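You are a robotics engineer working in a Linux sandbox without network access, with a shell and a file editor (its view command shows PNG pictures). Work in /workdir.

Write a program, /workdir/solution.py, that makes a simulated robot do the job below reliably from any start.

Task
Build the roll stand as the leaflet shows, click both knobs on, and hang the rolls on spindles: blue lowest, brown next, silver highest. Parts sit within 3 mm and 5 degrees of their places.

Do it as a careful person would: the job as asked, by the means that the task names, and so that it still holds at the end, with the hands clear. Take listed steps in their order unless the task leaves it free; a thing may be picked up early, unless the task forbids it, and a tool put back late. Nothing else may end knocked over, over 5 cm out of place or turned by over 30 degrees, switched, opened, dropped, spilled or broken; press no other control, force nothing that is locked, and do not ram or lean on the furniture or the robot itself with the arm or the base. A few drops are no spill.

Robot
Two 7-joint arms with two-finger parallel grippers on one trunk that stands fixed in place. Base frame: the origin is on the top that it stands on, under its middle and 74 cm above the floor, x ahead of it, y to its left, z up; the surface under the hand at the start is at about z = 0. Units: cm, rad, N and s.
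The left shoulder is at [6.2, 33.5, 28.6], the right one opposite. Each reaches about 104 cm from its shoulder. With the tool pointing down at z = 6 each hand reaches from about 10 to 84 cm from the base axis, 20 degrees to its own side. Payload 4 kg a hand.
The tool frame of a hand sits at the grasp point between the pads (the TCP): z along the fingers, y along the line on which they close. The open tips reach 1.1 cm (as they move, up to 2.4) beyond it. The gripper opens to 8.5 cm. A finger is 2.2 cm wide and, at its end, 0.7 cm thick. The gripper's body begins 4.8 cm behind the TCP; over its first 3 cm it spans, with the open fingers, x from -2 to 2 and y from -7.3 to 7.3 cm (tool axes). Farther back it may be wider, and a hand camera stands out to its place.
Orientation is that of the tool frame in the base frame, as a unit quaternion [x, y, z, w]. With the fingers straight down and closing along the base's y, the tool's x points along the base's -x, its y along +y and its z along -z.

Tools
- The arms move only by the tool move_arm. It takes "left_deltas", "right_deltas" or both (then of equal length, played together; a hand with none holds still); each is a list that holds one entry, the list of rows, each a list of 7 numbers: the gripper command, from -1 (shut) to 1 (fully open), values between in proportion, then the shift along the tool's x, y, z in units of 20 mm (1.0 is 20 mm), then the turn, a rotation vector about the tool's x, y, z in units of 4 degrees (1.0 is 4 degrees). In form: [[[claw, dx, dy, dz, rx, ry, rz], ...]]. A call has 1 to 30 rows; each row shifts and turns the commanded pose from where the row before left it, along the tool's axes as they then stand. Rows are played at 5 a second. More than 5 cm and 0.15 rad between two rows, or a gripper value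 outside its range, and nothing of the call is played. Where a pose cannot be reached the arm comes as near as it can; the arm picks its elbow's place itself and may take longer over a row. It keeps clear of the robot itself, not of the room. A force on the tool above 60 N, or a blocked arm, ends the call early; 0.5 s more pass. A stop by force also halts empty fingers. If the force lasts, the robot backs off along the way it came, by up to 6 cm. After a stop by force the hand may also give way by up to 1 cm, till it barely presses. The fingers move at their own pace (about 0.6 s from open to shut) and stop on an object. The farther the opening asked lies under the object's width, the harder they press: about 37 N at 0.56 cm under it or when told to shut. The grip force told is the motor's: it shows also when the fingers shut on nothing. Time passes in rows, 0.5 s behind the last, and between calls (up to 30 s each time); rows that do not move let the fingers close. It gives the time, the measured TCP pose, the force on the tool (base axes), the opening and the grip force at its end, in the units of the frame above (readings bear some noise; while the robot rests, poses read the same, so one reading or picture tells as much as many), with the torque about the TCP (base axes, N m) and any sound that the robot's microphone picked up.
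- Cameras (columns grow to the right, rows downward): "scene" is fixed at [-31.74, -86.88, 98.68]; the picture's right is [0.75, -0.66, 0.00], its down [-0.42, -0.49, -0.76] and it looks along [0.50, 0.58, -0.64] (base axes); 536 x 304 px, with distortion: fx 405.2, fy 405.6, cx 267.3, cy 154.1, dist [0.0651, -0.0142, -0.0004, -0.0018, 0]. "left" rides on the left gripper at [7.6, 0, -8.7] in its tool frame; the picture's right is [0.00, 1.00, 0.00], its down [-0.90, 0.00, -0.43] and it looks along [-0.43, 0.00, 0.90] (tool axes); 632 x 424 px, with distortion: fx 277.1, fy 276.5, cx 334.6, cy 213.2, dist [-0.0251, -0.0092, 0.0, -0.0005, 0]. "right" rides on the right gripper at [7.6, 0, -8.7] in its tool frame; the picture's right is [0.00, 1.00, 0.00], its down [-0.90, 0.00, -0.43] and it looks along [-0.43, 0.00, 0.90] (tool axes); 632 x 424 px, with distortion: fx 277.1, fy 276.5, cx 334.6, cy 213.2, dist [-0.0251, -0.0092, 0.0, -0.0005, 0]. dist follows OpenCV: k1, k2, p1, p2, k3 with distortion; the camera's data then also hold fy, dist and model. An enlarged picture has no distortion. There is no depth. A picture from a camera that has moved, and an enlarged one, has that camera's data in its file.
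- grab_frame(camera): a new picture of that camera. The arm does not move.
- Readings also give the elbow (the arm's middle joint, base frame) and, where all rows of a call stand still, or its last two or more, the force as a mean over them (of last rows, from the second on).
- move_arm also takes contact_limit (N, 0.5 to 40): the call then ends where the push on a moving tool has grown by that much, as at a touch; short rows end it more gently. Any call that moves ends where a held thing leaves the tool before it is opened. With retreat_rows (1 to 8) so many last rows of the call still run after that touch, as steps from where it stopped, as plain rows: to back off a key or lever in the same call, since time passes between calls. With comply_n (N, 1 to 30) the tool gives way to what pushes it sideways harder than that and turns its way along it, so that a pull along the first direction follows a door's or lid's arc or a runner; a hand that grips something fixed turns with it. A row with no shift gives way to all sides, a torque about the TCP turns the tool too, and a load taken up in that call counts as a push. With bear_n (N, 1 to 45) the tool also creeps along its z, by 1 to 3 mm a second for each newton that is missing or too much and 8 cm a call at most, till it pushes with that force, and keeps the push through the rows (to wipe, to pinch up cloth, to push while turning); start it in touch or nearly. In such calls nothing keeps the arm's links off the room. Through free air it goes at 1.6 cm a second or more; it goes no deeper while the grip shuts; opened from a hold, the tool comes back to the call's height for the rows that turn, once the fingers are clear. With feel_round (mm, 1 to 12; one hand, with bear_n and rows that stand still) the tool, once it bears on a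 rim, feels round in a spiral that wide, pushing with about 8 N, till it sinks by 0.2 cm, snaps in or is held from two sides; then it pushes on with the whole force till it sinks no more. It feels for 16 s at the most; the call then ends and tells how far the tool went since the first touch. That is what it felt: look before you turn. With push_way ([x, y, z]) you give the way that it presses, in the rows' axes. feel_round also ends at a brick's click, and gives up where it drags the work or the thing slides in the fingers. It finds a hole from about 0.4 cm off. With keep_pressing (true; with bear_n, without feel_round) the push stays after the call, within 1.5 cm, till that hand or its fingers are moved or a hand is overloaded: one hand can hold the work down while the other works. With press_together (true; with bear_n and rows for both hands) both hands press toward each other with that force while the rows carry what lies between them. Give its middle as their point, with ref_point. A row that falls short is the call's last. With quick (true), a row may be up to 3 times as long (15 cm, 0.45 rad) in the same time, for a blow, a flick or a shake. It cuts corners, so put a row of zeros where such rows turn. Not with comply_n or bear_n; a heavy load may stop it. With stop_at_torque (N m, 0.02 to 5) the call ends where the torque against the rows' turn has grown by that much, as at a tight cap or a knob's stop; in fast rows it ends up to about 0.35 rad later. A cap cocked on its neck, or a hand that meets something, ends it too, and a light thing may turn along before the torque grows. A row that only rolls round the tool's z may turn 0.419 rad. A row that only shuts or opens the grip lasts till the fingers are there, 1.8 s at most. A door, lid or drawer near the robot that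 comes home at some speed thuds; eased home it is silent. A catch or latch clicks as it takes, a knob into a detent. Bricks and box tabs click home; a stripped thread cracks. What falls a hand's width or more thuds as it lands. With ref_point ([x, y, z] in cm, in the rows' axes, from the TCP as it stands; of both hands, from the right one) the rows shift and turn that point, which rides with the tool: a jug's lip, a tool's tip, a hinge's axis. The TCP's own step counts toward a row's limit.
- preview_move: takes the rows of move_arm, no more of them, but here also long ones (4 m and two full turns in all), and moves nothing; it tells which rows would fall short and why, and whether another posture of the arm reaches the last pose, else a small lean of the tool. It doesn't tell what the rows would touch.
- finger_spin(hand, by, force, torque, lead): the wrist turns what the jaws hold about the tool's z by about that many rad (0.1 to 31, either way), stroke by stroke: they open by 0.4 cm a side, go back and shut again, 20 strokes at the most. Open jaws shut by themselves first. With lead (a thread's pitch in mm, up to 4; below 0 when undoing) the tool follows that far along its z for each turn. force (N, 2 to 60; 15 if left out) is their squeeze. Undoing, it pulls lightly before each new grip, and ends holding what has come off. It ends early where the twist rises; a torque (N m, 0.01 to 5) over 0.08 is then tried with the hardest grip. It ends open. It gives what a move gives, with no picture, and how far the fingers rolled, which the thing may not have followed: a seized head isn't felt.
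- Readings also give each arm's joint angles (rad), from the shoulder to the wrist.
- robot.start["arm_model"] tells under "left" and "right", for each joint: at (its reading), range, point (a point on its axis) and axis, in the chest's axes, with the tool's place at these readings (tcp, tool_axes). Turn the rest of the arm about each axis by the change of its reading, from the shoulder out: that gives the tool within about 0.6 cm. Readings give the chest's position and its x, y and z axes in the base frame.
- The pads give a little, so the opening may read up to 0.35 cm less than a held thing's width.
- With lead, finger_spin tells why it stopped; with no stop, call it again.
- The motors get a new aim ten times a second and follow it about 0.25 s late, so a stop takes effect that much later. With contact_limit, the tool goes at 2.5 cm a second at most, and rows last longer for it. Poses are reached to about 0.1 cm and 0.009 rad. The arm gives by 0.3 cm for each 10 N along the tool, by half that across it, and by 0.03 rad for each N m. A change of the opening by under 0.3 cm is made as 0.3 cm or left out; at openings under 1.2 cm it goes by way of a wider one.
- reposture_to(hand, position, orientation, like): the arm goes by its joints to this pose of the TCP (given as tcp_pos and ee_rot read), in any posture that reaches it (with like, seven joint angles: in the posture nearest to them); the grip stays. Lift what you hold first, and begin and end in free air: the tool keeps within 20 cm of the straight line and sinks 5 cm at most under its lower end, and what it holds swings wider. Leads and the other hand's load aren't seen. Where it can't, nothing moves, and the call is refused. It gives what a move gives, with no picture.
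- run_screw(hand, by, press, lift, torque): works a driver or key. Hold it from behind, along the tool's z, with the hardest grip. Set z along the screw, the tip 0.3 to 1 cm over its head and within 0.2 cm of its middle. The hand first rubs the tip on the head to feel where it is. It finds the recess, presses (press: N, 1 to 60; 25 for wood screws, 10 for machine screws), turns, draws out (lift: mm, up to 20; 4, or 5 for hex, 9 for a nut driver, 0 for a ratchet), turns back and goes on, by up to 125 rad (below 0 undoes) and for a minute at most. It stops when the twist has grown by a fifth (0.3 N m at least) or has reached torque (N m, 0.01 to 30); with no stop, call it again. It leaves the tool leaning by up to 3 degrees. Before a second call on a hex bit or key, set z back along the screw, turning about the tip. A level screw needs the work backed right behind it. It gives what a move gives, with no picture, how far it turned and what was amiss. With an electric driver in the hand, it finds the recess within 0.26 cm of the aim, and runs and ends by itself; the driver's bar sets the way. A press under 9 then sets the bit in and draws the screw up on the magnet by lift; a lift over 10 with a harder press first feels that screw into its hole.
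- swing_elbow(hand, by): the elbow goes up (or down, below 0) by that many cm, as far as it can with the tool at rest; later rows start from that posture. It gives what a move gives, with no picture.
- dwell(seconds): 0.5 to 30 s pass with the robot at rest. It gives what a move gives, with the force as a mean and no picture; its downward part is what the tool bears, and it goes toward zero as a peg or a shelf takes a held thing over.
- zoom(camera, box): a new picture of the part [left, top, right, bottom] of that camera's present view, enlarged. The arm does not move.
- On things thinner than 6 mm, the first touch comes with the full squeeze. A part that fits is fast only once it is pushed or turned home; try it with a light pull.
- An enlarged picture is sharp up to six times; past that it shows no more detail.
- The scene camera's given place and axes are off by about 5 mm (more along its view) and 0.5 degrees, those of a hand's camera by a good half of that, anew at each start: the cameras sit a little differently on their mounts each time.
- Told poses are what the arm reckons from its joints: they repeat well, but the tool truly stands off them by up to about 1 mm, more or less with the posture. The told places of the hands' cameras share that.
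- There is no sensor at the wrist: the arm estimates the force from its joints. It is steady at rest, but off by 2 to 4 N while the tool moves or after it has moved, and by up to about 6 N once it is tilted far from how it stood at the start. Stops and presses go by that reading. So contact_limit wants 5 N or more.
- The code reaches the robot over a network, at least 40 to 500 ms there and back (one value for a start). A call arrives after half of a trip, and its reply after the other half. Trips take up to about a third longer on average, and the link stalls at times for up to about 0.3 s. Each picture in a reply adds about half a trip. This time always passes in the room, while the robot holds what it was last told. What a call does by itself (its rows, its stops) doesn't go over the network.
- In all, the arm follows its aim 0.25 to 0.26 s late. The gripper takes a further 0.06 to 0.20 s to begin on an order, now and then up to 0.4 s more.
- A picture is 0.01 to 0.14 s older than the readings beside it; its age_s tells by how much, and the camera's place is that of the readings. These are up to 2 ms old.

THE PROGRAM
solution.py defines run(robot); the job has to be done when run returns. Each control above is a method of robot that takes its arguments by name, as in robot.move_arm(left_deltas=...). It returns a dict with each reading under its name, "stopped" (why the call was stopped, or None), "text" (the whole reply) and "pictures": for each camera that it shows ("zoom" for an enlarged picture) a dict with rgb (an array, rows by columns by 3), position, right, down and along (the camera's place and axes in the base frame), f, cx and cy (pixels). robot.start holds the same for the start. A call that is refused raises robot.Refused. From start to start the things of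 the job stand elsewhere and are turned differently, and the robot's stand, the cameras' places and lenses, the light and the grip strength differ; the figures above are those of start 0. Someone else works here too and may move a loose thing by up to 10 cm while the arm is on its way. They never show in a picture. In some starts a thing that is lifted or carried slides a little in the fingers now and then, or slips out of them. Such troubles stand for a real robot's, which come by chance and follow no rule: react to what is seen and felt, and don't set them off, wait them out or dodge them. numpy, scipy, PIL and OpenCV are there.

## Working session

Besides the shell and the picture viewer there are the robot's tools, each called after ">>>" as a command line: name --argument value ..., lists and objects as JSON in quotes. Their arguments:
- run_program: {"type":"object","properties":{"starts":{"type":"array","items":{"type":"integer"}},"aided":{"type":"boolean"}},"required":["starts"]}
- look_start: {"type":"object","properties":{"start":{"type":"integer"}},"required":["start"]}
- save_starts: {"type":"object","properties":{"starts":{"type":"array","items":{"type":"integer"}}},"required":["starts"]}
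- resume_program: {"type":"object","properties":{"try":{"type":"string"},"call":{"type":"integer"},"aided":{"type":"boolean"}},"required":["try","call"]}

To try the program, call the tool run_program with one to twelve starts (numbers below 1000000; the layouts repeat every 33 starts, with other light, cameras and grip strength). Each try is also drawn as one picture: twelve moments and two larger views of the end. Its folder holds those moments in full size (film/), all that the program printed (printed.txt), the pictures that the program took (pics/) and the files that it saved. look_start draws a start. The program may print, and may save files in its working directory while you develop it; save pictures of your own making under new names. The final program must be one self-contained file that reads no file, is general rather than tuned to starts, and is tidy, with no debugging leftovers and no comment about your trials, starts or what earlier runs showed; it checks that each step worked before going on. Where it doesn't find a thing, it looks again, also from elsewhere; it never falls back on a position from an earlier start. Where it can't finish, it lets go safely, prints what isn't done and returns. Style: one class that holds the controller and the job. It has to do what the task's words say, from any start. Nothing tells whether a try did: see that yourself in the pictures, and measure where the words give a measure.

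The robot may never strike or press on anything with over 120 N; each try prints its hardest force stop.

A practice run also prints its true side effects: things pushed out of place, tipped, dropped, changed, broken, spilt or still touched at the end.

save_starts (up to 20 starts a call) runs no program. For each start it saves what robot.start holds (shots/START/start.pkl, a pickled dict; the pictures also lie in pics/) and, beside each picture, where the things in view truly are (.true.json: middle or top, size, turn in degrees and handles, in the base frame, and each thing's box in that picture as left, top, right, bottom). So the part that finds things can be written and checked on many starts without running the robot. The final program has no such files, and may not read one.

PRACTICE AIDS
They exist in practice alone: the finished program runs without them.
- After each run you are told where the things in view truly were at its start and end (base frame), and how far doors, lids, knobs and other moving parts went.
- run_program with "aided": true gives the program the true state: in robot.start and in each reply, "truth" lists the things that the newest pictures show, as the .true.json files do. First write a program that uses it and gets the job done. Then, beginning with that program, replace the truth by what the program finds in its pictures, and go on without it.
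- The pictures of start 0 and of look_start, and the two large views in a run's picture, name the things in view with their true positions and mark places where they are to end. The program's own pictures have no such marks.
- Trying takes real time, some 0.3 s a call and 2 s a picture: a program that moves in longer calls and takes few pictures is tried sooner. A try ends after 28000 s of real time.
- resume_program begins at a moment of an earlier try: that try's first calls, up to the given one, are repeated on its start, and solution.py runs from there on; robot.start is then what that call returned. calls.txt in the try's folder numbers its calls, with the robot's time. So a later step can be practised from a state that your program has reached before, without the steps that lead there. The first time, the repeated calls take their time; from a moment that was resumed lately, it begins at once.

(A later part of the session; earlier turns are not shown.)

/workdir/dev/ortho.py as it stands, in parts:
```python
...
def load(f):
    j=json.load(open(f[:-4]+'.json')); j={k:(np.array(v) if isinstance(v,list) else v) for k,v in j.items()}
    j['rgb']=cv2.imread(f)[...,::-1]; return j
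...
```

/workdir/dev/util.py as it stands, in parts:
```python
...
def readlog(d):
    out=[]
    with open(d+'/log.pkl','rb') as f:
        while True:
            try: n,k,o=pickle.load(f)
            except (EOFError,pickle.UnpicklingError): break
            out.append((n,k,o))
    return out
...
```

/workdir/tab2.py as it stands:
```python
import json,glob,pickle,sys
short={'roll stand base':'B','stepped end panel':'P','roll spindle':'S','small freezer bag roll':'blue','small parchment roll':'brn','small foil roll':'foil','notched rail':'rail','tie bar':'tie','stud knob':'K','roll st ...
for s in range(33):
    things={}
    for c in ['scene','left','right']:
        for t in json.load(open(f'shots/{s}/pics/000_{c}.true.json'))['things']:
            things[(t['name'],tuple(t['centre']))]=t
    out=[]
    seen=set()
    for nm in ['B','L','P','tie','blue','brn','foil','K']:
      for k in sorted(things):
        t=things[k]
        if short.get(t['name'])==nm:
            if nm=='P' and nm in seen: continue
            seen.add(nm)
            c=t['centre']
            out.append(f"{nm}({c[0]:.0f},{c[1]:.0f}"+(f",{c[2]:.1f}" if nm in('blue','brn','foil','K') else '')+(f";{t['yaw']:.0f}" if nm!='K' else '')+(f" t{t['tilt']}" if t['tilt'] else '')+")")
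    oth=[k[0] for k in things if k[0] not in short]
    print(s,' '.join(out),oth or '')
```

```bash
cd /workdir/dev; python3 calls.py 020_start104 128 232 | cut -c1-200; cat ed.py util.py calls.py replay.py
```

```text
128 move r 3 g3.40 [3.38 0.   1.36]  t 238.4 [35.69, 15.36, 31.04] F [2.7, -1.9, -1.4] w 3.4 0.1  
129 pic right
130 move r 16 g3.40 [-0.38  1.17 -0.12]  t 242.5 [38.16, 14.69, 31.02] F [-1.5, -1.1, -3.6] w 3.4 0.0  
131 pic right
132 move r 21 g3.40 [-18.64  58.52   0.54]  t 249.3 [34.09, -44.12, 30.02] F [1.2, -2.2, -0.8] w 3.4 0.0  
133 move l 14 g0.00 [-38.62   5.93   5.25]  t 252.8 [26.28, 3.4, 23.05] F [-0.8, -0.4, 1.3] w 2.05 27.0  
134 pic left
135 move l 2 g0.00 [ 0.01 -0.07  2.66]  t 254.2 [26.22, 3.51, 20.4] F [-0.2, -1.1, 1.6] w 2.05 26.8  
136 move l 1 g0.00 [-0.05  0.01  0.  ]  t 255.0 [26.21, 3.52, 20.4] F [-0.1, -0.1, 1.4] w 2.05 26.7  
137 move l 1 g0.00 [-0.06  0.02  0.  ]  t 255.9 [26.21, 3.42, 20.38] F [0.1, -0.1, 0.5] w 2.05 26.9  
138 pic left
139 move l 1 g0.00 [-0.01 -0.03  0.04]  t 257.0 [26.24, 3.41, 20.4] F [-0.4, -0.7, 0.3] w 2.05 26.6  
140 move l 1 g0.00 [-0.01 -0.07  0.06]  t 257.8 [26.13, 3.42, 20.28] F [-0.5, 0.1, 1.0] w 2.05 26.0  
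141 move l 1 g0.00 [-0.    0.04 -0.06]  t 258.6 [26.14, 3.4, 20.4] F [-0.9, -0.3, 0.5] w 2.05 26.8  
142 move l 1 g0.00 [0.01 0.04 0.26]  t 259.4 [26.12, 3.39, 20.12] F [-1.0, -0.1, 0.8] w 2.05 26.8  
143 move l 7 g0.00 [0.   0.05 1.58] {'contact_limit': 6} t 261.0 [26.17, 3.37, 19.63] F [-0.9, -1.1, 1.0] w 2.05 26.9 stopped in row 5 (left hand): the force on the tool changed by as much 
144 move l 1 g0.00 [ 0.2   0.01 -0.51]  t 261.9 [26.32, 3.62, 20.23] F [-0.7, -0.9, -0.5] w 2.05 26.9  
145 move l 1 g0.00 [-0.08 -0.12  0.09]  t 262.7 [26.13, 3.54, 20.08] F [-0.9, -0.9, 0.1] w 2.05 26.6  
146 move l 1 g0.00 [ 0.03  0.06 -0.06]  t 263.6 [26.13, 3.53, 20.07] F [-0.8, -0.3, 0.3] w 2.05 26.8  
147 move l 7 g0.00 [0.01 0.06 1.53] {'contact_limit': 6} t 264.9 [26.24, 3.53, 19.75] F [-0.5, 0.3, 1.2] w 2.05 26.5 stopped in row 4 (left hand): the force on the tool changed by as much 
148 move l 1 g0.00 [-0.27 -0.05 -0.4 ]  t 265.7 [26.14, 3.28, 20.15] F [-1.4, 0.1, 0.2] w 2.05 27.3  
149 move l 7 g0.00 [-0.04  0.02  1.61] {'contact_limit': 6} t 267.3 [26.12, 3.24, 19.6] F [-0.2, 0.2, -0.3] w 2.05 26.8 stopped in row 5 (left hand): the force on the tool changed by as much 
150 move l 1 g0.00 [ 0.26 -0.09 -0.54]  t 268.1 [26.05, 3.56, 20.16] F [0.0, -0.9, -0.1] w 2.05 27.2  
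151 move l 7 g0.00 [-0.08  0.01  1.62] {'contact_limit': 6} t 269.6 [26.1, 3.5, 19.75] F [-0.3, -0.8, 1.3] w 2.05 27.0 stopped in row 4 (left hand): the force on the tool changed by as much 
152 move l 1 g0.00 [-0.    0.22 -0.39]  t 270.4 [26.31, 3.46, 20.12] F [-0.4, -0.2, -0.2] w 2.05 27.0  
153 move l 7 g0.00 [-0.01  0.    1.58] {'contact_limit': 6} t 271.9 [26.29, 3.42, 19.74] F [0.1, -0.2, 2.0] w 2.05 26.5 stopped in row 4 (left hand): the force on the tool changed by as much 
154 move l 1 g0.00 [-0.09 -0.24 -0.4 ]  t 272.7 [26.07, 3.48, 20.16] F [-0.6, -1.4, 0.1] w 2.05 27.1  
155 move l 1 g0.00 [-0.13 -0.01  0.02]  t 273.5 [26.08, 3.32, 20.13] F [-0.8, -1.2, 0.3] w 2.05 26.6  
156 move l 7 g0.00 [ 0.   -0.04  1.59] {'contact_limit': 6} t 275.0 [26.06, 3.23, 19.63] F [0.3, 0.1, -0.3] w 2.05 27.0 stopped in row 5 (left hand): the force on the tool changed by as much 
157 move l 1 g0.00 [ 0.12  0.23 -0.51]  t 275.8 [26.27, 3.41, 20.17] F [-0.4, -0.1, -1.0] w 2.05 26.9  
158 move l 1 g0.00 [-0.09  0.04  0.03]  t 276.6 [26.28, 3.29, 20.13] F [-0.4, 0.1, 0.1] w 2.05 26.8  
159 move l 7 g0.00 [0.01 0.01 1.59] {'contact_limit': 6} t 278.1 [26.29, 3.3, 19.74] F [1.0, -0.1, 2.3] w 2.05 26.9 stopped in row 4 (left hand): the force on the tool changed by as much 
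160 move l 1 g0.00 [ 0.33 -0.25 -0.4 ]  t 278.9 [26.09, 3.64, 20.15] F [0.7, -1.2, 0.3] w 2.05 26.6  
161 move l 7 g0.00 [-0.02 -0.02  1.61] {'contact_limit': 6} t 280.3 [26.08, 3.59, 19.74] F [0.6, -0.4, 0.5] w 2.05 26.4 stopped in row 4 (left hand): the force on the tool changed by as much 
162 move l 1 g0.00 [ 0.06  0.25 -0.4 ]  t 281.1 [26.28, 3.66, 20.16] F [-0.7, -0.2, -0.1] w 2.05 26.6  
163 move l 1 g0.00 [-0.03  0.06  0.02]  t 282.0 [26.44, 3.68, 20.17] F [-0.7, -0.9, 0.6] w 2.05 26.5  
164 move l 1 g0.00 [-0.07 -0.1   0.03]  t 282.9 [26.26, 3.65, 20.05] F [0.3, -0.9, 0.2] w 2.05 27.2  
165 move l 7 g0.00 [-0.05  0.07  1.51] {'contact_limit': 6} t 284.2 [26.24, 3.56, 19.77] F [-0.7, -0.7, 0.7] w 2.05 27.2 stopped in row 4 (left hand): the force on the tool changed by as much 
166 move l 1 g0.00 [-0.37 -0.17 -0.38]  t 285.0 [26.1, 3.24, 20.1] F [-0.6, -0.9, 0.6] w 2.05 26.7  
167 move l 1 g0.00 [-0.05 -0.07 -0.04]  t 285.9 [25.98, 3.18, 20.21] F [-0.6, -0.8, 0.1] w 2.05 26.4  
168 move l 1 g0.00 [0.02 0.05 0.07]  t 286.7 [26.05, 3.24, 20.12] F [0.0, -0.5, 0.4] w 2.05 26.6  
169 move l 7 g0.00 [-0.06 -0.02  1.58] {'contact_limit': 6} t 288.1 [26.01, 3.18, 19.59] F [0.3, -0.4, -0.2] w 2.05 27.2 stopped in row 4 (left hand): the force on the tool changed by as much 
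170 move l 1 g0.00 [ 0.03  0.28 -0.55]  t 288.9 [26.36, 3.2, 20.16] F [-0.5, -0.8, -0.7] w 2.05 26.7  
171 move l 1 g0.00 [-0.03 -0.07  0.02]  t 289.8 [26.19, 3.17, 20.11] F [0.2, -0.7, -1.6] w 2.05 26.8  
172 move l 1 g0.00 [ 0.01  0.1  -0.03]  t 290.6 [26.34, 3.14, 20.14] F [0.5, -0.8, -0.5] w 2.05 27.2  
173 move l 7 g0.00 [ 0.   -0.06  1.6 ] {'contact_limit': 6} t 292.1 [26.29, 3.17, 19.72] F [-0.5, -0.5, 1.5] w 2.05 27.1 stopped in row 4 (left hand): the force on the tool changed by as much 
174 move l 1 g0.00 [ 0.53 -0.14 -0.41]  t 292.9 [26.24, 3.75, 20.18] F [-0.6, -1.9, 0.1] w 2.05 26.8  
175 move l 7 g0.00 [-0.07 -0.03  1.64] {'contact_limit': 6} t 294.4 [26.26, 3.66, 19.74] F [-1.6, -1.2, 1.9] w 2.05 27.0 stopped in row 4 (left hand): the force on the tool changed by as much 
176 move l 1 g0.00 [-0.55 -0.05 -0.41]  t 295.2 [26.11, 3.21, 20.16] F [-0.7, -0.3, -0.2] w 2.05 26.8  
177 move l 1 g0.00 [-0.1   0.05  0.02]  t 296.0 [26.14, 3.04, 20.13] F [-0.3, 0.6, 0.2] w 2.05 26.5  
178 move l 7 g0.00 [ 0.05 -0.    1.59] {'contact_limit': 6} t 297.5 [26.13, 3.07, 19.68] F [-0.7, 0.0, 1.7] w 2.05 26.9 stopped in row 4 (left hand): the force on the tool changed by as much 
179 move l 1 g0.00 [ 0.35 -0.24 -0.46]  t 298.4 [25.98, 3.44, 20.09] F [-1.0, -1.2, -1.4] w 2.05 26.3  
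180 move l 1 g0.00 [-0.01 -0.06 -0.05]  t 299.2 [25.97, 3.48, 20.18] F [-0.7, -0.7, 0.0] w 2.05 27.0  
181 move l 7 g0.00 [-0.07 -0.05  1.64] {'contact_limit': 6} t 300.7 [25.97, 3.42, 19.58] F [0.3, -0.5, 1.2] w 2.05 26.7 stopped in row 5 (left hand): the force on the tool changed by as much 
182 move l 1 g0.00 [ 0.01  0.47 -0.56]  t 301.5 [26.33, 3.4, 20.13] F [-0.5, -1.0, -0.4] w 2.05 26.6  
183 move l 1 g0.00 [-0.01  0.11 -0.01]  t 302.3 [26.45, 3.34, 20.11] F [-1.0, 0.1, -0.1] w 2.05 27.1  
184 move l 7 g0.00 [ 0.02 -0.02  1.57] {'contact_limit': 6} t 304.0 [26.47, 3.32, 19.69] F [-0.5, -0.8, 1.0] w 2.05 26.7 stopped in row 5 (left hand): the force on the tool changed by as much 
185 move l 15 g0.00 [ 0.07  0.03 -7.  ] {'contact_limit': 25} t 307.6 [26.45, 3.23, 26.8] F [-0.6, -0.4, -0.4] w 2.05 26.5  
186 move l 15 g0.00 [38.63 -6.72 -1.9 ]  t 311.6 [21.87, 41.53, 29.94] F [0.8, -0.2, -0.2] w 2.05 26.6  
187 move r 21 g3.40 [ 54.62 -31.1    0.39]  t 316.5 [35.7, 15.31, 30.88] F [2.4, 1.3, -0.1] w 3.4 0.0  
188 pic right
189 move r 16 g3.40 [-0.4   0.89 -0.29]  t 320.6 [38.32, 14.59, 31.04] F [-1.4, -0.5, -1.0] w 3.4 0.2  
190 repo r 0  [0. 0. 0.]  t 324.4 [38.26, 14.61, 30.99] F [0.3, -0.4, -0.7] w 3.4 0.1  
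191 pic right
192 move r 17 g3.40 [-18.74  45.24   0.94]  t 330.3 [34.09, -32.02, 29.98] F [-0.2, 0.4, -0.3] w 3.4 0.0  
193 move l 15 g0.00 [-38.73   5.96   5.23]  t 334.1 [26.19, 3.37, 23.0] F [0.0, 0.4, 0.9] w 2.05 26.8  
194 pic left
195 move l 2 g0.00 [-0.01 -0.06  2.68]  t 335.4 [26.12, 3.41, 20.36] F [0.6, 0.2, 1.9] w 2.05 26.4  
196 move l 1 g0.00 [0.01 0.01 0.04]  t 336.2 [26.1, 3.43, 20.32] F [-0.7, -0.2, 1.2] w 2.05 26.7  
197 move l 1 g0.00 [-0.01  0.04 -0.  ]  t 337.1 [26.11, 3.43, 20.32] F [-1.1, -0.1, 0.7] w 2.05 26.4  
198 pic left
199 move l 1 g0.00 [-0.01 -0.08 -0.02]  t 338.2 [26.16, 3.44, 20.4] F [-0.1, -1.4, 0.1] w 2.05 26.2  
200 move l 1 g0.00 [-0.02 -0.12  0.07]  t 339.1 [26.02, 3.44, 20.3] F [0.7, -1.3, 0.9] w 2.05 27.0  
201 move l 1 g0.00 [-0.01  0.02 -0.03]  t 339.9 [26.01, 3.43, 20.29] F [0.4, 0.2, 0.1] w 2.05 26.3  
202 move l 1 g0.00 [0.   0.03 0.16]  t 340.7 [26.04, 3.44, 20.11] F [1.5, 0.3, 0.1] w 2.05 26.4  
203 move l 1 g0.00 [-0.01 -0.   -0.02]  t 341.5 [26.03, 3.41, 20.25] F [1.1, 0.5, 0.7] w 2.05 26.8  
204 move l 1 g0.00 [0.02 0.01 0.12]  t 342.3 [26.04, 3.42, 20.1] F [0.2, -0.5, 0.1] w 2.05 26.3  
205 move l 7 g0.00 [-0.   -0.01  1.57] {'contact_limit': 6} t 344.6 [26.07, 3.41, 18.6] F [-1.0, 0.4, 3.9] w 2.05 26.9 stopped in row 7 (left hand): the force on the tool changed by as much 
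206 move l 6 g0.00 [-0.02 -0.    1.27] {'contact_limit': 30} t 346.5 [26.05, 3.29, 18.39] F [-3.0, 1.8, 24.3] w 2.05 26.5  snap
207 move l 1 g2.70 [0. 0. 0.]  t 347.9 [26.02, 3.32, 18.38] F [-0.2, 0.4, -0.1] w 2.71 0.0  
208 move l 3 g2.70 [-0.  -0.  -2.5]  t 349.1 [26.07, 3.42, 19.87] F [0.1, -0.1, 0.1] w 2.71 0.1  
209 move l 2 g2.70 [-0.11 -0.08 -5.51]  t 350.1 [25.93, 3.22, 25.4] F [0.1, -1.3, -1.1] w 2.71 0.0  
210 pic left
211 move l 1 g4.10 [0. 0. 0.]  t 353.1 [25.93, 3.25, 25.33] F [-0.1, -1.2, -0.5] w 4.12 0.1  
212 move l 7 g4.10 [-12.28  -7.99   7.21]  t 355.2 [15.49, -6.91, 18.05] F [-1.2, -1.0, 0.0] w 4.12 0.0  
213 move l 5 g4.10 [0.06 0.06 7.95]  t 356.8 [15.5, -6.89, 10.12] F [0.8, -0.3, 1.4] w 4.12 0.2  
214 pic left
215 move l 2 g4.10 [ 0.05 -0.05  2.22]  t 358.1 [15.52, -6.83, 7.88] F [-0.1, 0.3, 1.8] w 4.12 0.1  
216 move l 10 g4.10 [-0.01 -0.05  4.98] {'contact_limit': 10} t 360.7 [15.39, -6.88, 2.9] F [-0.1, 0.1, 1.2] w 4.12 0.1  
217 move l 1 g0.00 [0. 0. 0.]  t 361.9 [15.39, -6.87, 2.9] F [-0.7, 0.4, 0.9] w 2.05 26.6  
218 move l 3 g0.00 [-0.02  0.   -2.  ]  t 363.1 [15.37, -6.92, 5.0] F [0.5, -1.2, 0.5] w 2.05 27.3  
219 move l 3 g0.00 [ 0.02  0.05 -4.9 ]  t 364.3 [15.51, -6.85, 9.85] F [-0.1, -0.6, 0.4] w 2.05 26.5  
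220 pic left
221 move l 9 g0.00 [  9.57   5.54 -20.16]  t 367.3 [23.87, 0.32, 30.0] F [-0.2, -1.4, 0.1] w 2.05 26.8  
222 move l 10 g0.00 [26.41 -1.24  7.17]  t 370.1 [28.49, 26.02, 23.02] F [-0.5, -1.6, 0.8] w 2.05 27.2  
223 pic left
224 move l 2 g0.00 [-0.16  0.04  2.77]  t 371.5 [28.46, 25.93, 20.2] F [0.2, 0.3, 1.6] w 2.05 26.4  
225 pic left
226 move l 1 g0.00 [-0.03 -0.    0.2 ]  t 372.8 [28.46, 25.88, 20.06] F [1.5, 0.4, 1.6] w 2.05 26.5  
227 move l 7 g0.00 [-0.01 -0.    1.66] {'contact_limit': 6} t 374.4 [28.46, 25.88, 19.39] F [-0.3, -0.8, 1.3] w 2.05 26.8 stopped in row 5 (left hand): the force on the tool changed by as much 
228 move l 1 g0.00 [ 0.19 -0.01 -0.6 ]  t 375.2 [28.48, 26.07, 20.02] F [0.0, -0.3, -0.9] w 2.05 27.3  
229 move l 7 g0.00 [-0.05 -0.01  1.62] {'contact_limit': 6} t 376.7 [28.49, 26.04, 19.51] F [-0.4, -0.1, 2.3] w 2.05 26.8 stopped in row 4 (left hand): the force on the tool changed by as much 
230 move l 1 g0.00 [-0.28 -0.02 -0.49]  t 377.5 [28.46, 25.77, 20.03] F [-0.1, -0.8, -0.8] w 2.05 26.6  
231 move l 1 g0.00 [-0.02 -0.02  0.03]  t 378.3 [28.45, 25.76, 20.01] F [0.1, -1.2, -0.8] w 2.05 27.1  
def sub(path, old, new, count=1):
    path='/workdir/dev/'+path
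    s=open(path).read(); assert s.count(old)>=1, (path, old); open(path,'w').write(s.replace(old,new,count))
def cut(path, start, end, new):
    path='/workdir/dev/'+path
    s=open(path).read(); a=s.index(start); b=s.index(end,a) if end else len(s); open(path,'w').write(s[:a]+new+s[b:])
P1,P2,P3,P4,P5,P6='p1_shapes.py','p2_arm.py','p3_vision.py','p4_survey.py','p5_handle.py','p6_job.py'
import pickle, cv2, numpy as np, sys
sys.path.insert(0,'/workdir/dev')
from rs import *
np.set_printoptions(precision=3, suppress=True, linewidth=200)
KIND={'roll stand base':'base','stepped end panel':'panel','roll spindle':'spindle','small freezer bag roll':'blue','small parchment roll':'brown','small foil roll':'silver','notched rail':'rail','tie bar':'tie','stud knob':'knob'}
def readlog(d):
    out=[]
    with open(d+'/log.pkl','rb') as f:
        while True:
            try: n,k,o=pickle.load(f)
            except (EOFError,pickle.UnpicklingError): break
            out.append((n,k,o))
    return out
def dec(o):
    o=dict(o); o['pictures']={c:dict(p,rgb=cv2.imdecode(p['rgb'],1)) for c,p in o['pictures'].items()}
    return o
def truepose(t):
    k=KIND.get(t['name'])
    if k is None: return None,None
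    P=shift(*t['centre'])@turn(Z,t['yaw'])
    if k=='base': P=P@shift(0,0,-1)
    if k=='panel': P=P@shift(0,0,-6.85)@UPRIGHT
    if k=='rail': P=P@UPRIGHT
    if k=='knob': P=P@frame(Z,Y)
    return k,P
class Dummy:
    class Refused(Exception): pass
    def __init__(s,start): s.start=start
from util import *
d=sys.argv[1]; a,b=int(sys.argv[2]),int(sys.argv[3])
L=readlog('/workdir/runs/'+d)
for i,(n,k,o) in list(enumerate(L))[a:b]:
    if isinstance(o,str): print(i,n,'REFUSED',o[:200]); continue
    if n=='grab_frame': print(i,'pic',k['camera']); continue
    h='left' if 'left_deltas' in k or k.get('hand')=='left' else 'right'
    rows=np.array(k[h+'_deltas'][0]) if n=='move_arm' else np.zeros((0,7))
    opt={x:y for x,y in k.items() if 'deltas' not in x and n=='move_arm'}
    print(i,n[:4],h[0],len(rows),'g%.2f'%((rows[-1,0]+1)*4.25) if len(rows) else '',(rows[:,1:4].sum(0)*2).round(2),opt or '','t',o['t'],o[h+'_tcp_pos'],'F',o[h+'_force'],'w',o[h+'_grip_width'],o[h+'_grasp_force'],(o['stopped'] or '')[:70],o.get('heard',''))
"""Replays a logged run through its own solution.py and draws what the program believed on each picture: /tmp/ov/<run>_<call>.png"""
import sys, os, pickle, cv2, numpy as np, runpy, io, contextlib
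sys.path.insert(0,'/workdir/dev')
from util import readlog, dec
def replay(d, first=0, last=10**6, code=None, each=None):
    L=readlog('/workdir/runs/'+d); os.makedirs('/tmp/ov',exist_ok=True); os.chdir('/tmp/ov')
    G=runpy.run_path(code or f'/workdir/runs/{d}/solution.py'); g=G['run'].__globals__; R=g['RollStand']; state={}
    class Done(BaseException): pass
    class Player:
        class Refused(Exception): pass
        def __init__(s,r): s.start=dec(L[0][2]); s.n=0; s.t0=0; s.sim=0
        def __getattr__(s,n):
            def f(**k):
                flush(); s.n+=1
                if s.n>=len(L) or s.n>last: raise Done
                assert L[s.n][0]==n,(s.n,n,L[s.n][0])
                if isinstance(L[s.n][2],str): raise s.Refused(L[s.n][2])
                return dec(L[s.n][2])
            return f
    def flush():
        if 'v' in state:
            j,v,n=state.pop('v')
            if n>=first:
                if each: each(g,j,v,n)
                cv2.imwrite(f'/tmp/ov/{d}_{n}.png',draw(g,j,v))
    look=R.look
    def spy(j,*a,**k):
        v=look(j,*a,**k); state['v']=(j,v,j.robot.n); return v
    R.look=spy; g['Rec']=Player; g['dump']=lambda *a:None
    try: G['run'](None)
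    except Done: pass
    except Exception as e: print('ended:',repr(e))
    flush()
def draw(g,j,v,sc=2):
    im=np.uint8(np.clip(255*(v.image/255)**.7,0,255))[...,::-1].copy(); im=cv2.resize(im,None,fx=sc,fy=sc,interpolation=cv2.INTER_CUBIC)
    for p in j.parts.values():
        e=g['outline'](p,v,j.parts.values())
        for (u,w),r in zip((e.pixels+.5)*sc-.5,e.rim): cv2.circle(im,(int(u*16),int(w*16)),14,(0,255,0) if r else (255,0,255),-1,cv2.LINE_AA,4)
    return im
if __name__=='__main__':
    with contextlib.redirect_stdout(io.StringIO()) as out: replay(sys.argv[1],*map(int,sys.argv[2:4]))
    print(out.getvalue()[-200:])
```

```bash
cd /workdir; ls runs; for d in runs/*; do n=$(grep -c feel_round $d/solution.py 2>/dev/null); echo -n "$d:$n "; done; echo; python3 - <<'E'
import sys,glob,os
sys.path.insert(0,'dev')
from util import *
for d in sorted(glob.glob('runs/*')):
    if not os.path.exists(d+'/log.pkl'): continue
    try: L=readlog(d)
    except Exception as e: print(d,e); continue
    for i,x in enumerate(L):
        n,k,o=x
        if 'feel_round' in k and isinstance(o,dict):
            h='left' if 'left_deltas' in k else 'right'
            p=L[i-1][2]
            if o[h+'_tcp_pos'][2]>16 and o[h+'_grip_width']<2.3 and o[h+'_grip_width']>1.8:
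                print(d,i,{a:b for a,b in k.items() if 'deltas' not in a and a!='push_way'},p[h+'_tcp_pos'],o[h+'_tcp_pos'],o['t']-p['t'],o.get('heard'),(o['stopped'] or '')[:100], o['text'][:0])
                print('   ',[l for l in o['text'].split('\n') if 'feel' in l or 'felt' in l or 'touch' in l][:2])
E
```

```text
002_start1
004_start4
005_start5
006_start5
007_start5
008_start17
009_start33
009_start37
009_start50
010_start45
010_start47
010_start48
010_start60
011_start38
011_start66
012_start68
012_start71
013_start71
014_start71
015_start71
016_start71
017_start71
018_start71
019_start71
020_start104
020_start34
runs/002_start1: runs/004_start4:0 runs/005_start5:0 runs/006_start5:0 runs/007_start5:0 runs/008_start17:0 runs/009_start33:0 runs/009_start37:0 runs/009_start50:0 runs/010_start45:0 runs/010_start47:0 runs/010_start48:0 runs/010_start60:0 runs/011_start38:1 runs/011_start66:1 runs/012_start68:1 runs/012_start71:1 runs/013_start71:2 runs/014_start71:1 runs/015_start71:1 runs/016_start71:1 runs/017_start71:1 runs/018_start71:1 runs/019_start71:1 runs/020_start104:1 runs/020_start34:1 
runs/008_start17 too many values to unpack (expected 3)
runs/013_start71 58 {'bear_n': 9, 'feel_round': 4} [47.02, 23.72, 19.65] [47.03, 23.82, 19.66] 17.399999999999977 None  
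    ['the left tool went since the first touch: [0.06, 0.13, 0.0]']
```

```bash
cd /workdir; python3 - <<'E'
import sys,glob,os
sys.path.insert(0,'dev')
from util import *
for d in sorted(glob.glob('runs/0[01]*')):
    if not os.path.exists(d+'/log.pkl'): continue
    try: L=readlog(d); L[0][2]
    except Exception as e: continue
    for i,x in enumerate(L):
        if len(x)!=3: break
        n,k,o=x
        if ('contact_limit' in k or 'bear_n' in k) and isinstance(o,dict):
            h='left' if 'left_deltas' in k else 'right'
            if 22>o[h+'_tcp_pos'][2]>16 and o[h+'_grip_width']<2.3 and o[h+'_grip_width']>1.8:
                print(d[5:],i,{a[:4]:b for a,b in k.items() if 'deltas' not in a and a!='push_way'},o[h+'_tcp_pos'],o[h+'_force'],o.get('heard'),bool(o['stopped']))
E
```

```text
012_start68 148 {'cont': 8} [15.97, 8.88, 19.35] [-0.3, 0.5, -0.6] None True
012_start68 149 {'cont': 36} [16.0, 8.86, 18.0] [0.3, 2.0, 25.6] None False
012_start68 174 {'cont': 8} [27.06, 28.65, 19.88] [1.8, -1.2, 0.1] None True
012_start68 175 {'cont': 36} [27.52, 28.43, 18.37] [3.6, -1.6, 20.2] None False
012_start71 147 {'cont': 8} [47.08, 24.22, 18.6] [-0.5, -0.2, 2.1] None True
012_start71 148 {'cont': 36} [47.28, 24.12, 18.33] [-2.9, 0.2, 21.1] snap False
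012_start71 172 {'cont': 8} [44.74, 1.53, 18.47] [-0.3, 0.2, 2.2] None True
012_start71 173 {'cont': 36} [44.84, 1.47, 18.25] [-3.6, -1.2, 19.9] snap False
013_start71 23 {'cont': 5} [47.09, 24.1, 19.0] [-1.6, 0.1, 0.3] None False
013_start71 26 {'cont': 5} [47.09, 23.89, 19.66] [0.0, -0.7, -0.2] None True
013_start71 29 {'cont': 5} [47.09, 24.19, 19.54] [-1.1, 0.1, 0.2] None True
013_start71 32 {'cont': 5} [47.07, 23.87, 19.66] [-0.1, -0.1, 0.7] None True
013_start71 35 {'cont': 5} [47.14, 24.24, 19.64] [-1.2, -0.6, 1.1] None True
013_start71 38 {'cont': 5} [46.97, 24.09, 19.12] [-0.6, 0.1, 1.6] None False
013_start71 41 {'cont': 5} [47.33, 24.03, 19.67] [-0.7, -0.8, 0.3] None True
013_start71 44 {'cont': 5} [46.83, 24.09, 19.61] [0.0, 0.2, 1.7] None True
013_start71 47 {'cont': 5} [47.41, 24.05, 19.66] [-0.3, -0.2, 1.1] None True
013_start71 50 {'cont': 5} [47.13, 23.67, 19.65] [0.6, -0.6, 0.2] None True
013_start71 53 {'cont': 5} [47.2, 24.41, 19.62] [-0.2, -0.9, 1.5] None True
013_start71 57 {'cont': 5} [47.02, 23.72, 19.65] [-0.3, -0.9, 1.0] None True
013_start71 58 {'bear': 9, 'feel': 4} [47.03, 23.82, 19.66] [-2.7, -1.1, 9.4] None False
014_start71 23 {'cont': 6} [47.1, 24.03, 18.94] [-1.4, 0.6, 1.7] None True
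014_start71 24 {'cont': 30} [47.19, 24.03, 18.56] [-3.6, 1.4, 20.5] snap False
014_start71 48 {'cont': 6} [44.69, 1.5, 18.89] [-1.0, -0.5, 4.3] None False
014_start71 49 {'cont': 30} [44.84, 1.32, 18.49] [-3.7, 0.2, 20.8] snap False
```

```bash
cd /workdir/dev; nproc; cat t_blind.py t_survey.py crop.py; cd ..; python3 tab2.py
```

```text
2
"""Kinematic dry run of the whole job on the true layouts, without pictures."""
from util import *
import json, glob, time, io, contextlib, traceback
from multiprocessing import Pool
class Fake:
    class Refused(Exception): pass
    def __init__(s,start): s.start=start; s.t=0; s.rep=0; s.least=(9,'')
    def bind(s,j): s.j=j; s.q={h:j.joints[h].copy() for h in HANDS}; s.w={h:8.5 for h in HANDS}
    def reply(s,stopped=None):
        o={'stopped':stopped,'t':round(s.t),'text':'chest axes'+' '*70}
        for h in HANDS:
            P=s.j.forward(h,s.q[h])[0]; o[h+'_joint angles']=s.q[h].tolist(); o[h+'_tcp_pos']=P[:3,3].tolist(); o[h+'_ee_rot']=Rotation.from_matrix(P[:3,:3]).as_quat().tolist(); o[h+'_grip_width']=s.w[h]; o[h+'_force']=[0,0,0]; o[h+'_grasp_force']=10.0; o['heard']='snap'
        return o
    def move_arm(s,**k):
        for h in HANDS:
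            if h+'_deltas' in k:
                P=s.j.forward(h,s.q[h])[0]; rows=k[h+'_deltas'][0]; assert len(rows)<=30
                for r in rows:
                    st=np.array(r[1:])*[2,2,2,4,4,4]; assert norm(st[:3])<=5 and norm(st[3:])<=8.59,(st,)
                    P=P@motion(st); q=s.j.settle(h,s.q[h],P); a=s.j.arms[h]
                    if q is None or np.any(q<a.low-.06) or np.any(q>a.high+.03): return s.reply('joint limit')
                    s.q[h]=q; s.t+=.2
                w=(rows[-1][0]+1)*4.25
                if w<.01:
                    near=min(s.j.parts.values(),key=lambda p:distance(p.shape,moved(inverse(p.pose),moved(P,np.array([[0,0,1.3]]))))[0]-(.7 if p.kind in SEATS else 0)*1)
                    w=s.w[h] if s.j.holds[h] else near.shape.width
                s.w[h]=w; s.t+=.7
        return s.reply()
    def reposture_to(s,hand,like,**k):
        s.t+=np.abs(s.q[hand]-like).max()/.35; s.rep+=1; s.q[hand]=np.array(like); return s.reply()
    def dwell(s,**k): return s.reply()
class Blind(RollStand):
    def look(s,h): return Record(pose=s.tool[h]@s.camera[h])
    def snap(s,*a,**k): pass
    def fit(s,*a,**k): pass
    def match(s,*a,**k): return 1.0,100
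    def clasp(s,hand,part): s.asked[hand]=part.shape.width; s.play(hand,[s.tool[hand]]); return True
    def lower(s,hand,target,force,beyond=0): s.play(hand,line([s.tool[hand],target],.25)); return 0.0
def truth(n):
    things=[]
    for f in glob.glob(f'/workdir/shots/{n}/pics/*.true.json'):
        for t in json.load(open(f))['things']:
            if not any(t['name']==u['name'] and t['centre']==u['centre'] for u in things): things.append(t)
    return things
def setup(n):
    start=pickle.load(open(f'/workdir/shots/{n}/start.pkl','rb')); r=Fake(start); j=Blind(r); r.bind(j); count={}
    for t in truth(n):
        k,P=truepose(t)
        if 'draining' in t['name']:
            k='left tray' if t['size'][2]>3 else 'right tray'; P=shift(*t['centre'][:2],0)@turn(Z,t['yaw']+90)
        if k is None: continue
        if k in SEATS and 0<t['tilt']<8 and t['foot_top_z'][1]-t['foot_top_z'][0]>t['size'][1]+.3:
            rise=np.degrees(np.arcsin((t['foot_top_z'][1]-t['foot_top_z'][0]-t['size'][1])/20)); tray=[u for u in truth(n) if 'draining' in u['name'] and u['size'][2]>3]
            toward=P[:3,0]@(np.array(tray[0]['centre'])-P[:3,3]) if tray else 1
            P=P@turn(Y,-rise*np.sign(toward))
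        if k=='knob' and t['tilt']==90: P=shift(*t['centre'])@turn(Z,t['yaw'])
        if k=='knob' and t['tilt']==180: P=P@turn(Z,180)
        count[k]=count.get(k,0)+1; name=f'{k} {count[k]}' if k in('panel','knob','spindle') else k
        j.parts[name]=j.new_part(k,P,name)
    for k,c,at in (('knob',1,(18,-20)),('knob',2,(12,-10)),('silver',1,None)):
        if count.get(k,0)<c:
            name=f'{k} {c}' if at else k; j.parts[name]=j.new_part(k,shift(*at,1.05)@ON_END if at else shift(13,9,1.75)@turn(Z,60),name)
    for k,y in (('left tray',1),('right tray',-1)):
        if k not in j.parts: j.parts[k]=j.new_part(k,(j.parts['brown'].pose@shift(0,-3.3,-3.9) if y>0 else j.parts['tie'].pose@shift(0,-7.6,-2.3))@turn(Z,90))
    left,right=(j.parts[name].pose[:3,3] for name in('left tray','right tray')); leaflet=unit(np.array([-26.5,0,19.3]))
    j.limits=[(Z,0.0),(-X,-right[0]-38),(-Y,-max((left[1]+right[1])/2+56,left[1]+21)),(leaflet,leaflet[0]*(right[0]+15))]
    return r,j
def one(n):
    out=io.StringIO(); t=time.time(); r=Fake(None)
    with contextlib.redirect_stdout(out):
        try:
            r,j=setup(n); j.face_stand()
            for _ in range(12):
                for kind,place in j.remaining()[:1]: (j.hang if kind in SEATS else j.fit_on)(kind,place)
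            res='OK'
        except Trouble as e: res='TROUBLE '+str(e); print(traceback.format_exc(),{h:(j.tool[h][:3,3],j.joints[h]) for h in HANDS})
        except Exception: res=traceback.format_exc()[-700:]
    L=out.getvalue().splitlines(); open(f'/tmp/blind_{n}.txt','w').write(out.getvalue())
    brief=' '.join(l.split()[0][:2]+l.split()[1][0].upper()+str(round(float(l.split()[2]),1)) for l in L if l.split()[0] in SHAPES)
    return f"{n} {res} t={r.t:.0f} rep={r.rep} cpu={time.time()-t:.0f} | {brief} | {[' '.join(l.split()[1:3]) for l in L if l.startswith('  hang')]}"
if __name__=='__main__':
    ns=[int(a) for a in sys.argv[1:]] or range(33)
    with Pool(2) as p:
        for s in p.imap(one,ns): print(s,flush=True)
"""Survey on logged pictures against the truth."""
from util import *
import glob, json, io, contextlib, time
from multiprocessing import Pool
from t_blind import truth
def logged(d, most=14):
    L=readlog(d); last=L[0][2]; out=[]
    for n,k,o in L[1:]:
        if n=='grab_frame':
            out.append((k['camera'],last,dec(o)['pictures'][k['camera']]))
            if len(out)>=most: break
        elif isinstance(o,dict) and 'left_tcp_pos' in o:
            last=o
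            if min(o['left_grip_width'],o['right_grip_width'])<8: break
    return dec(L[0][2]),out
def run_survey(d):
    start,pics=logged(d); j=RollStand(Dummy(start)); j.views=[]
    def glance(hand,*a,**k):
        for i,(h,reply,pic) in enumerate(pics):
            if h==hand:
                pics.pop(i); j.read(reply); j.views.append(j.new_view(h,pic)); return j.views[-1:]
        return []
    j.glance=glance
    out=io.StringIO(); err=''
    with contextlib.redirect_stdout(out):
        try: j.survey()
        except Trouble as e: err=str(e)
    return j,err,out.getvalue()
def one(d):
    t0=time.time(); j,err,out=run_survey(d); n=int(d.split('start')[1])%33; T=[truepose(t) for t in truth(n)]; s=''; worst=0
    for p in j.parts.values():
        c=[P for k,P in T if k==p.kind]
        if not c: continue
        e=min((p.pose[:3,3]-P[:3,3] for P in c),key=norm)
        s+=' %s(%.1f %.1f %.1f)'%(p.kind[:2],*e) if norm(e)>.25 else ''
    return d.split('/')[-1]+' '+err+' %ds '%(time.time()-t0)+' '.join(str(gap(np.eye(4),m).round(2)) for m in j.mount.values())+'\n   '+s
if __name__=='__main__':
    ds=[d for d in sorted(glob.glob('/workdir/runs/*_start*')) if d.split('/')[-1][:3] in sys.argv[1:] or d.split('/')[-1] in sys.argv[1:]]
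    with Pool(2) as p:
        for s in p.imap(one,ds): print(s,flush=True)
import sys,cv2,numpy as np
d,box,cols,sc=sys.argv[1],[int(a) for a in sys.argv[2].split(',')],int(sys.argv[3]),float(sys.argv[4])
ims=[]
for n in sys.argv[5:]:
    im=cv2.imread(f'/tmp/ov/{d}_{n}.png')[2*box[1]:2*box[3],2*box[0]:2*box[2]]; im=cv2.resize(im,None,fx=sc/2,fy=sc/2,interpolation=cv2.INTER_AREA if sc<2 else cv2.INTER_CUBIC); cv2.putText(im,n,(4,16),0,.55,(0,255,255),2); ims.append(im)
while len(ims)%cols: ims.append(0*ims[0])
cv2.imwrite('/workdir/pics/m.png',np.vstack([np.hstack(ims[k:k+cols]) for k in range(0,len(ims),cols)]))
0 B(32,3;-151) L(61,11;-91) P(42,36;-90) tie(44,-32;-90) blue(30,36,3.8;-90) brn(37,36,3.9;-90) foil(16,23,2.5;-171 t4) K(17,-36,1.1) 
1 B(27,19;-92) L(63,23;-91) P(41,52;-99) tie(44,-13;-90) blue(28,54,3.8;-99) brn(36,53,3.9;-99) foil(13,51,2.3;111 t6) K(12,-11,1.1) K(21,-6,2.1) 
2 B(30,14;62) L(63,10;-90) P(43,49;-92) tie(44,-22;-90) blue(31,49,3.8;-92) brn(38,49,3.9;-92) foil(14,47,2.4;-171 t4) K(9,-6,1.1) K(23,-18,2.1) 
3 B(32,-3;83) L(58,-4;-91) P(37,35;-87) tie(39,-37;-90) blue(25,34,3.8;-87) brn(32,34,3.9;-87) foil(11,22,2.5;-175 t4) K(4,-45,1.1) 
4 B(34,-12;91) L(62,-10;-90) P(38,21;-98) tie(42,-43;-91) blue(31,7,3.0;174) brn(33,22,3.9;-98) foil(8,18,2.4;151 t4) K(12,-27,1.1) K(13,-39,1.1) 
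5 B(37,14;-96) L(62,12;-90) P(44,45;-90) tie(44,-22;-90) blue(32,45,3.8;-90) brn(39,45,3.9;-90) foil(17,50,1.7;-89) K(15,-20,1.1) K(16,-7,1.1) 
6 B(29,22;-6) L(63,21;-90) P(44,57;-90) tie(44,-12;-90) blue(32,48,3.7;-88 t6) brn(39,57,3.9;-90) foil(15,47,1.7;101) K(7,-17,1.1) K(15,-14,1.1) 
7 B(25,-4;-91) L(57,-7;-90) P(38,32;-86) tie(38,-35;-91) blue(25,31,3.8;-86) brn(32,32,3.9;-86) foil(8,19,2.3;-28 t4) K(18,-41,2.1) 
8 B(30,-1;-88) L(58,1;-89) P(39,32;-88) tie(39,-37;-90) blue(26,32,3.8;-88) brn(34,32,3.9;-88) foil(11,21,2.4;-12 t4) 
9 B(32,-10;173) L(63,-6;-90) P(38,23;-86) tie(44,-42;-90) blue(26,22,3.8;-86) brn(33,23,3.9;-86) foil(10,21,2.4;18 t4) K(14,-38,1.1) K(25,-28,2.1) 
10 B(34,11;-96) L(62,12;-90) P(42,44;-98) tie(42,-25;-93) blue(30,46,3.8;-98) brn(37,45,3.9;-98) foil(14,49,2.4;16 t4) K(15,-11,1.1) K(22,-28,2.1) 
11 B(33,11;-1) L(63,9;-90) P(41,48;-93) tie(44,-22;-90) blue(29,49,3.8;-93) brn(36,49,3.9;-93) foil(17,37,2.7;-71) K(8,-16,1.1) K(10,-8,1.1) 
12 B(29,11;98) L(63,12;-89) P(40,52;-71) tie(44,-22;-90) blue(28,48,3.8;-71) brn(35,50,3.9;-71) foil(7,48,1.8;-72 t84) K(5,-20,1.1) K(11,-9,1.1) 
13 B(34,6;178) L(62,6;-90) P(41,39;-94) tie(44,-27;-89) blue(29,40,3.8;-94) brn(36,39,3.9;-94) foil(22,40,3.5;-94) K(17,-12,1.1) K(22,-35,2.1) 
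14 B(37,20;-6) L(62,22;-90) P(41,53;-99) tie(44,-12;-90) blue(29,55,3.8;-99) brn(36,54,3.9;-99) foil(12,54,2.3;-63 t5) K(19,-18,1.0 t90) K(23,-11,2.1) 
15 B(38,10;-92) L(62,13;-91) P(40,42;-89) tie(43,-26;-91) blue(16,55,3.0;16 t121) brn(35,42,3.9;-89) foil(20,29,3.0;83 t6) K(14,-16,1.1) K(21,-23,2.1) 
16 B(31,21;-12) L(62,22;-90) P(38,57;-88) tie(43,-11;-92) blue(25,56,3.8;-88) brn(32,56,3.9;-88) foil(11,50,2.4;60 t6) K(10,-14,1.1) K(24,-1,2.1) 
17 B(36,22;-89) L(62,22;-90) P(44,55;-90) tie(44,-11;-89) blue(32,55,3.8;-90) brn(39,55,3.9;-90) foil(14,50,1.7;115) K(10,2,1.1) K(17,1,1.1 t180) 
18 B(35,7;-84) L(62,6;-90) P(44,40;-90) tie(44,-28;-91) blue(32,49,3.6;-93 t6) brn(39,40,3.9;-90) foil(16,27,1.7;96) K(13,-28,1.1) K(18,-21,1.1) 
19 B(37,2;-78) L(63,5;-89) P(44,35;-90) tie(44,-32;-90) blue(32,35,3.8;-90) brn(39,35,3.9;-90) foil(19,42,1.7;-90) K(17,-21,1.1) K(22,-36,2.1) 
20 B(29,12;-161) L(63,5;-89) P(44,45;-90) tie(44,-22;-90) blue(32,45,3.8;-90) brn(39,45,3.9;-90) foil(16,38,1.7;-93) K(19,-7,1.1) 
21 B(33,21;24) L(62,22;-90) P(44,55;-87) tie(44,-12;-90) blue(31,54,3.8;-87) brn(38,54,3.9;-87) foil(14,51,1.7;-83) K(12,-11,1.1) K(24,-2,2.1) 
22 B(28,20;-15) L(62,22;-90) P(42,53;-87) tie(44,-12;-90) blue(30,52,3.8;-87) brn(37,53,3.9;-87) foil(17,54,2.6;152 t5) K(17,3,1.1) K(18,-7,1.1) 
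23 B(27,-2;-4) L(63,-3;-90) P(41,36;-80) tie(44,-32;-90) blue(29,33,3.8;-80) brn(36,35,3.9;-80) foil(17,12,1.7;10 t120) K(18,-20,1.1) K(21,-27,2.1) 
24 B(36,-6;4) L(62,2;-90) P(42,35;-85) tie(43,-36;-89) blue(30,34,3.8;-85) brn(37,35,3.9;-85) foil(15,21,2.4;4 t4) K(16,-34,1.1) K(22,-22,2.1) 
25 B(30,-11;168) L(62,-8;-90) P(42,28;-87) tie(44,-42;-90) blue(30,27,3.8;-87) brn(37,28,3.9;-87) foil(16,16,2.5;152 t5) K(16,-36,1.1) K(22,-41,2.1) 
26 B(28,23;-178) L(62,22;-90) P(41,60;-82) tie(44,-12;-90) blue(29,59,3.8;-82) brn(36,60,3.9;-82) foil(12,48,2.3;-130 t4) K(12,1,1.1) K(19,3,1.0 t90) 
27 B(33,-8;-2) L(62,-8;-90) P(44,25;-90) tie(43,-43;-91) blue(32,25,3.8;-90) brn(39,25,3.9;-90) K(15,-32,1.1) K(17,-40,1.1) 
28 B(30,23;-102) L(63,22;-89) P(44,55;-90) tie(43,-10;-87) blue(32,55,3.8;-90) brn(39,55,3.9;-90) foil(14,52,1.7;-98) K(6,-11,1.1) K(22,5,1.0 t90) 
29 B(30,13;84) L(61,17;-89) P(42,45;-92) tie(44,-22;-90) blue(29,46,3.8;-92) brn(37,46,3.9;-92) foil(22,46,3.5;-92) K(9,-23,1.1) K(15,-11,1.1) 
30 B(34,10;-18) L(62,14;-90) P(39,46;-95) tie(43,-25;-89) blue(26,46,3.8;-95) brn(33,46,3.9;-95) foil(8,44,2.3;9 t3) K(5,-23,1.1) K(22,-10,2.1) 
31 B(30,10;3) L(63,11;-91) P(43,44;-83) tie(44,-22;-90) blue(30,42,3.8;-83) brn(38,43,3.9;-83) foil(15,44,2.4;171 t4) K(11,-16,1.1) K(17,-10,1.1) 
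32 B(35,-11;-175) L(62,-8;-90) P(40,28;-77) tie(44,-44;-89) blue(28,25,3.8;-77) brn(35,27,3.9;-77) foil(15,17,2.4;-119 t6) K(17,-35,1.1) K(22,-47,2.1) 
```

```bash
cd /workdir; ls runs/020_start104 runs/020_start104/pics | head -40; ls dev; cat dev/h_survey.py 2>/dev/null; python3 - <<'E'
import json,glob
for n in (14,17,26,28):
    for f in sorted(glob.glob(f'shots/{n}/pics/*.true.json')):
        for t in json.load(open(f))['things']:
            if 'knob' in t['name'] and t['tilt']>5: print(n,f.split('/')[-1],t)
E
```

```text
runs/020_start104:
calls.txt
ck_112.pkl
ck_19.pkl
ck_210.pkl
ck_239.pkl
ck_296.pkl
ck_378.pkl
ck_43.pkl
ck_66.pkl
ck_92.pkl
film
film.png
log.pkl
pics
printed.txt
solution.py

runs/020_start104/pics:
000_left.json
000_left.png
000_right.json
000_right.png
000_scene.json
000_scene.png
002_left.json
002_left.png
005_right.json
005_right.png
009_right.json
009_right.png
012_right.json
012_right.png
015_right.json
015_right.png
018_left.json
018_left.png
022_left.json
022_left.png
024_left.json
calls.py
crop.py
ed.py
h_exp1.py
h_exp2.py
h_exp3.py
h_job.py
h_panel.py
h_survey.py
kin0.py
mini.py
ortho.py
p1_shapes.py
p2_arm.py
p3_vision.py
p4_survey.py
p5_handle.py
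p6_job.py
rec.py
replay.py
rs.py
t_blind.py
t_cal.py
t_cmd.py
t_col.py
t_dbg.py
t_dim.py
t_find.py
t_fing.py
t_fit.py
t_gamma.py
t_hyp.py
t_lens.py
t_mount.py
t_res.py
t_room.py
t_survey.py
util.py
def run(robot):
    robot = Rec(robot); j = RollStand(robot)
    views = []
    def see(hand, poses):
        ok = j.visit(hand, poses)
        print(hand, ok, j.tool[hand][:3, 3].round(), j.joints[hand].round(1), j.reply['t'])
        if ok: views.append(j.look(hand))
    for hand, s in (('left', 1), ('right', -1)):
        see(hand, [viewpoint((x, 31 * s, 0), 52, yaw) for yaw in (-15, -40) for x in (25, 30)])
    base = j.new_part('base', np.eye(4)); j.find(base, views, RESTS['base'], [(15, 50), (-25, 35)]); j.parts['base'] = base
    B = base.pose[:3, 3]
    j.limits = [(Z, 19.0), (-X, -62.0), (-Y, -(B[1] + 56))]
    see('right', [viewpoint((34, B[1] - 30, 0), 46, -100)])
    for yaw, lean in ((-170, 5), (-50, 15)):
        see('right', [viewpoint(B + 2 * Z, r, yaw * k, lean) for k in (1, .8, .6) for r in (34, 38)])
    see('right', [viewpoint((18, -48, 0), 46, -45)])
    see('left', [viewpoint((36, B[1] + 34, 0), 48, -100)])
    for yaw, lean in ((-170, 5), (-50, 15)):
        see('left', [viewpoint(B + 2 * Z, r, yaw * k, lean) for k in (1, .8, .6) for r in (34, 38)])
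    see('left', [viewpoint((20, y, 0), 48, -45) for y in (B[1] + 36, B[1] + 30, B[1] + 25)])
    see('left', [viewpoint((22, 12, 0), 48, -20)])
    print(round(time.time() - robot.t0), round(robot.sim))
14 000_left.true.json {'name': 'stud knob', 'centre': [18.9, -17.9, 1.0], 'size': [2.1, 2.1, 2.1], 'yaw': -85.0, 'tilt': 90, 'foot_top_z': [-0.3, 2.3]}
14 000_right.true.json {'name': 'stud knob', 'centre': [18.9, -17.9, 1.0], 'size': [2.1, 2.1, 2.1], 'yaw': -85.0, 'tilt': 90, 'foot_top_z': [-0.3, 2.3]}
14 000_scene.true.json {'name': 'stud knob', 'centre': [18.9, -17.9, 1.0], 'size': [2.1, 2.1, 2.1], 'yaw': -85.0, 'tilt': 90, 'foot_top_z': [-0.3, 2.3], 'box': [295, 263, 304, 272]}
17 000_left.true.json {'name': 'stud knob', 'centre': [16.6, 1.0, 1.1], 'size': [2.1, 2.1, 2.1], 'yaw': 71.0, 'tilt': 180, 'foot_top_z': [0.0, 2.1]}
17 000_right.true.json {'name': 'stud knob', 'centre': [16.6, 1.0, 1.1], 'size': [2.1, 2.1, 2.1], 'yaw': 71.0, 'tilt': 180, 'foot_top_z': [0.0, 2.1]}
17 000_scene.true.json {'name': 'stud knob', 'centre': [16.6, 1.0, 1.1], 'size': [2.1, 2.1, 2.1], 'yaw': 71.0, 'tilt': 180, 'foot_top_z': [0.0, 2.1], 'box': [244, 227, 251, 234]}
26 000_left.true.json {'name': 'stud knob', 'centre': [18.9, 2.9, 1.0], 'size': [2.1, 2.1, 2.1], 'yaw': 104.0, 'tilt': 90, 'foot_top_z': [-0.3, 2.3]}
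26 000_right.true.json {'name': 'stud knob', 'centre': [18.9, 2.9, 1.0], 'size': [2.1, 2.1, 2.1], 'yaw': 104.0, 'tilt': 90, 'foot_top_z': [-0.3, 2.3], 'box': [309, -41, 332, -12]}
26 000_scene.true.json {'name': 'stud knob', 'centre': [18.9, 2.9, 1.0], 'size': [2.1, 2.1, 2.1], 'yaw': 104.0, 'tilt': 90, 'foot_top_z': [-0.3, 2.3], 'box': [282, 219, 291, 228]}
28 000_left.true.json {'name': 'stud knob', 'centre': [21.5, 4.8, 1.0], 'size': [2.1, 2.1, 2.1], 'yaw': 1.0, 'tilt': 90, 'foot_top_z': [-0.3, 2.3]}
28 000_right.true.json {'name': 'stud knob', 'centre': [21.5, 4.8, 1.0], 'size': [2.1, 2.1, 2.1], 'yaw': 1.0, 'tilt': 90, 'foot_top_z': [-0.3, 2.3], 'box': [406, -20, 432, 6]}
28 000_scene.true.json {'name': 'stud knob', 'centre': [21.5, 4.8, 1.0], 'size': [2.1, 2.1, 2.1], 'yaw': 1.0, 'tilt': 90, 'foot_top_z': [-0.3, 2.3], 'box': [266, 200, 274, 207]}
```

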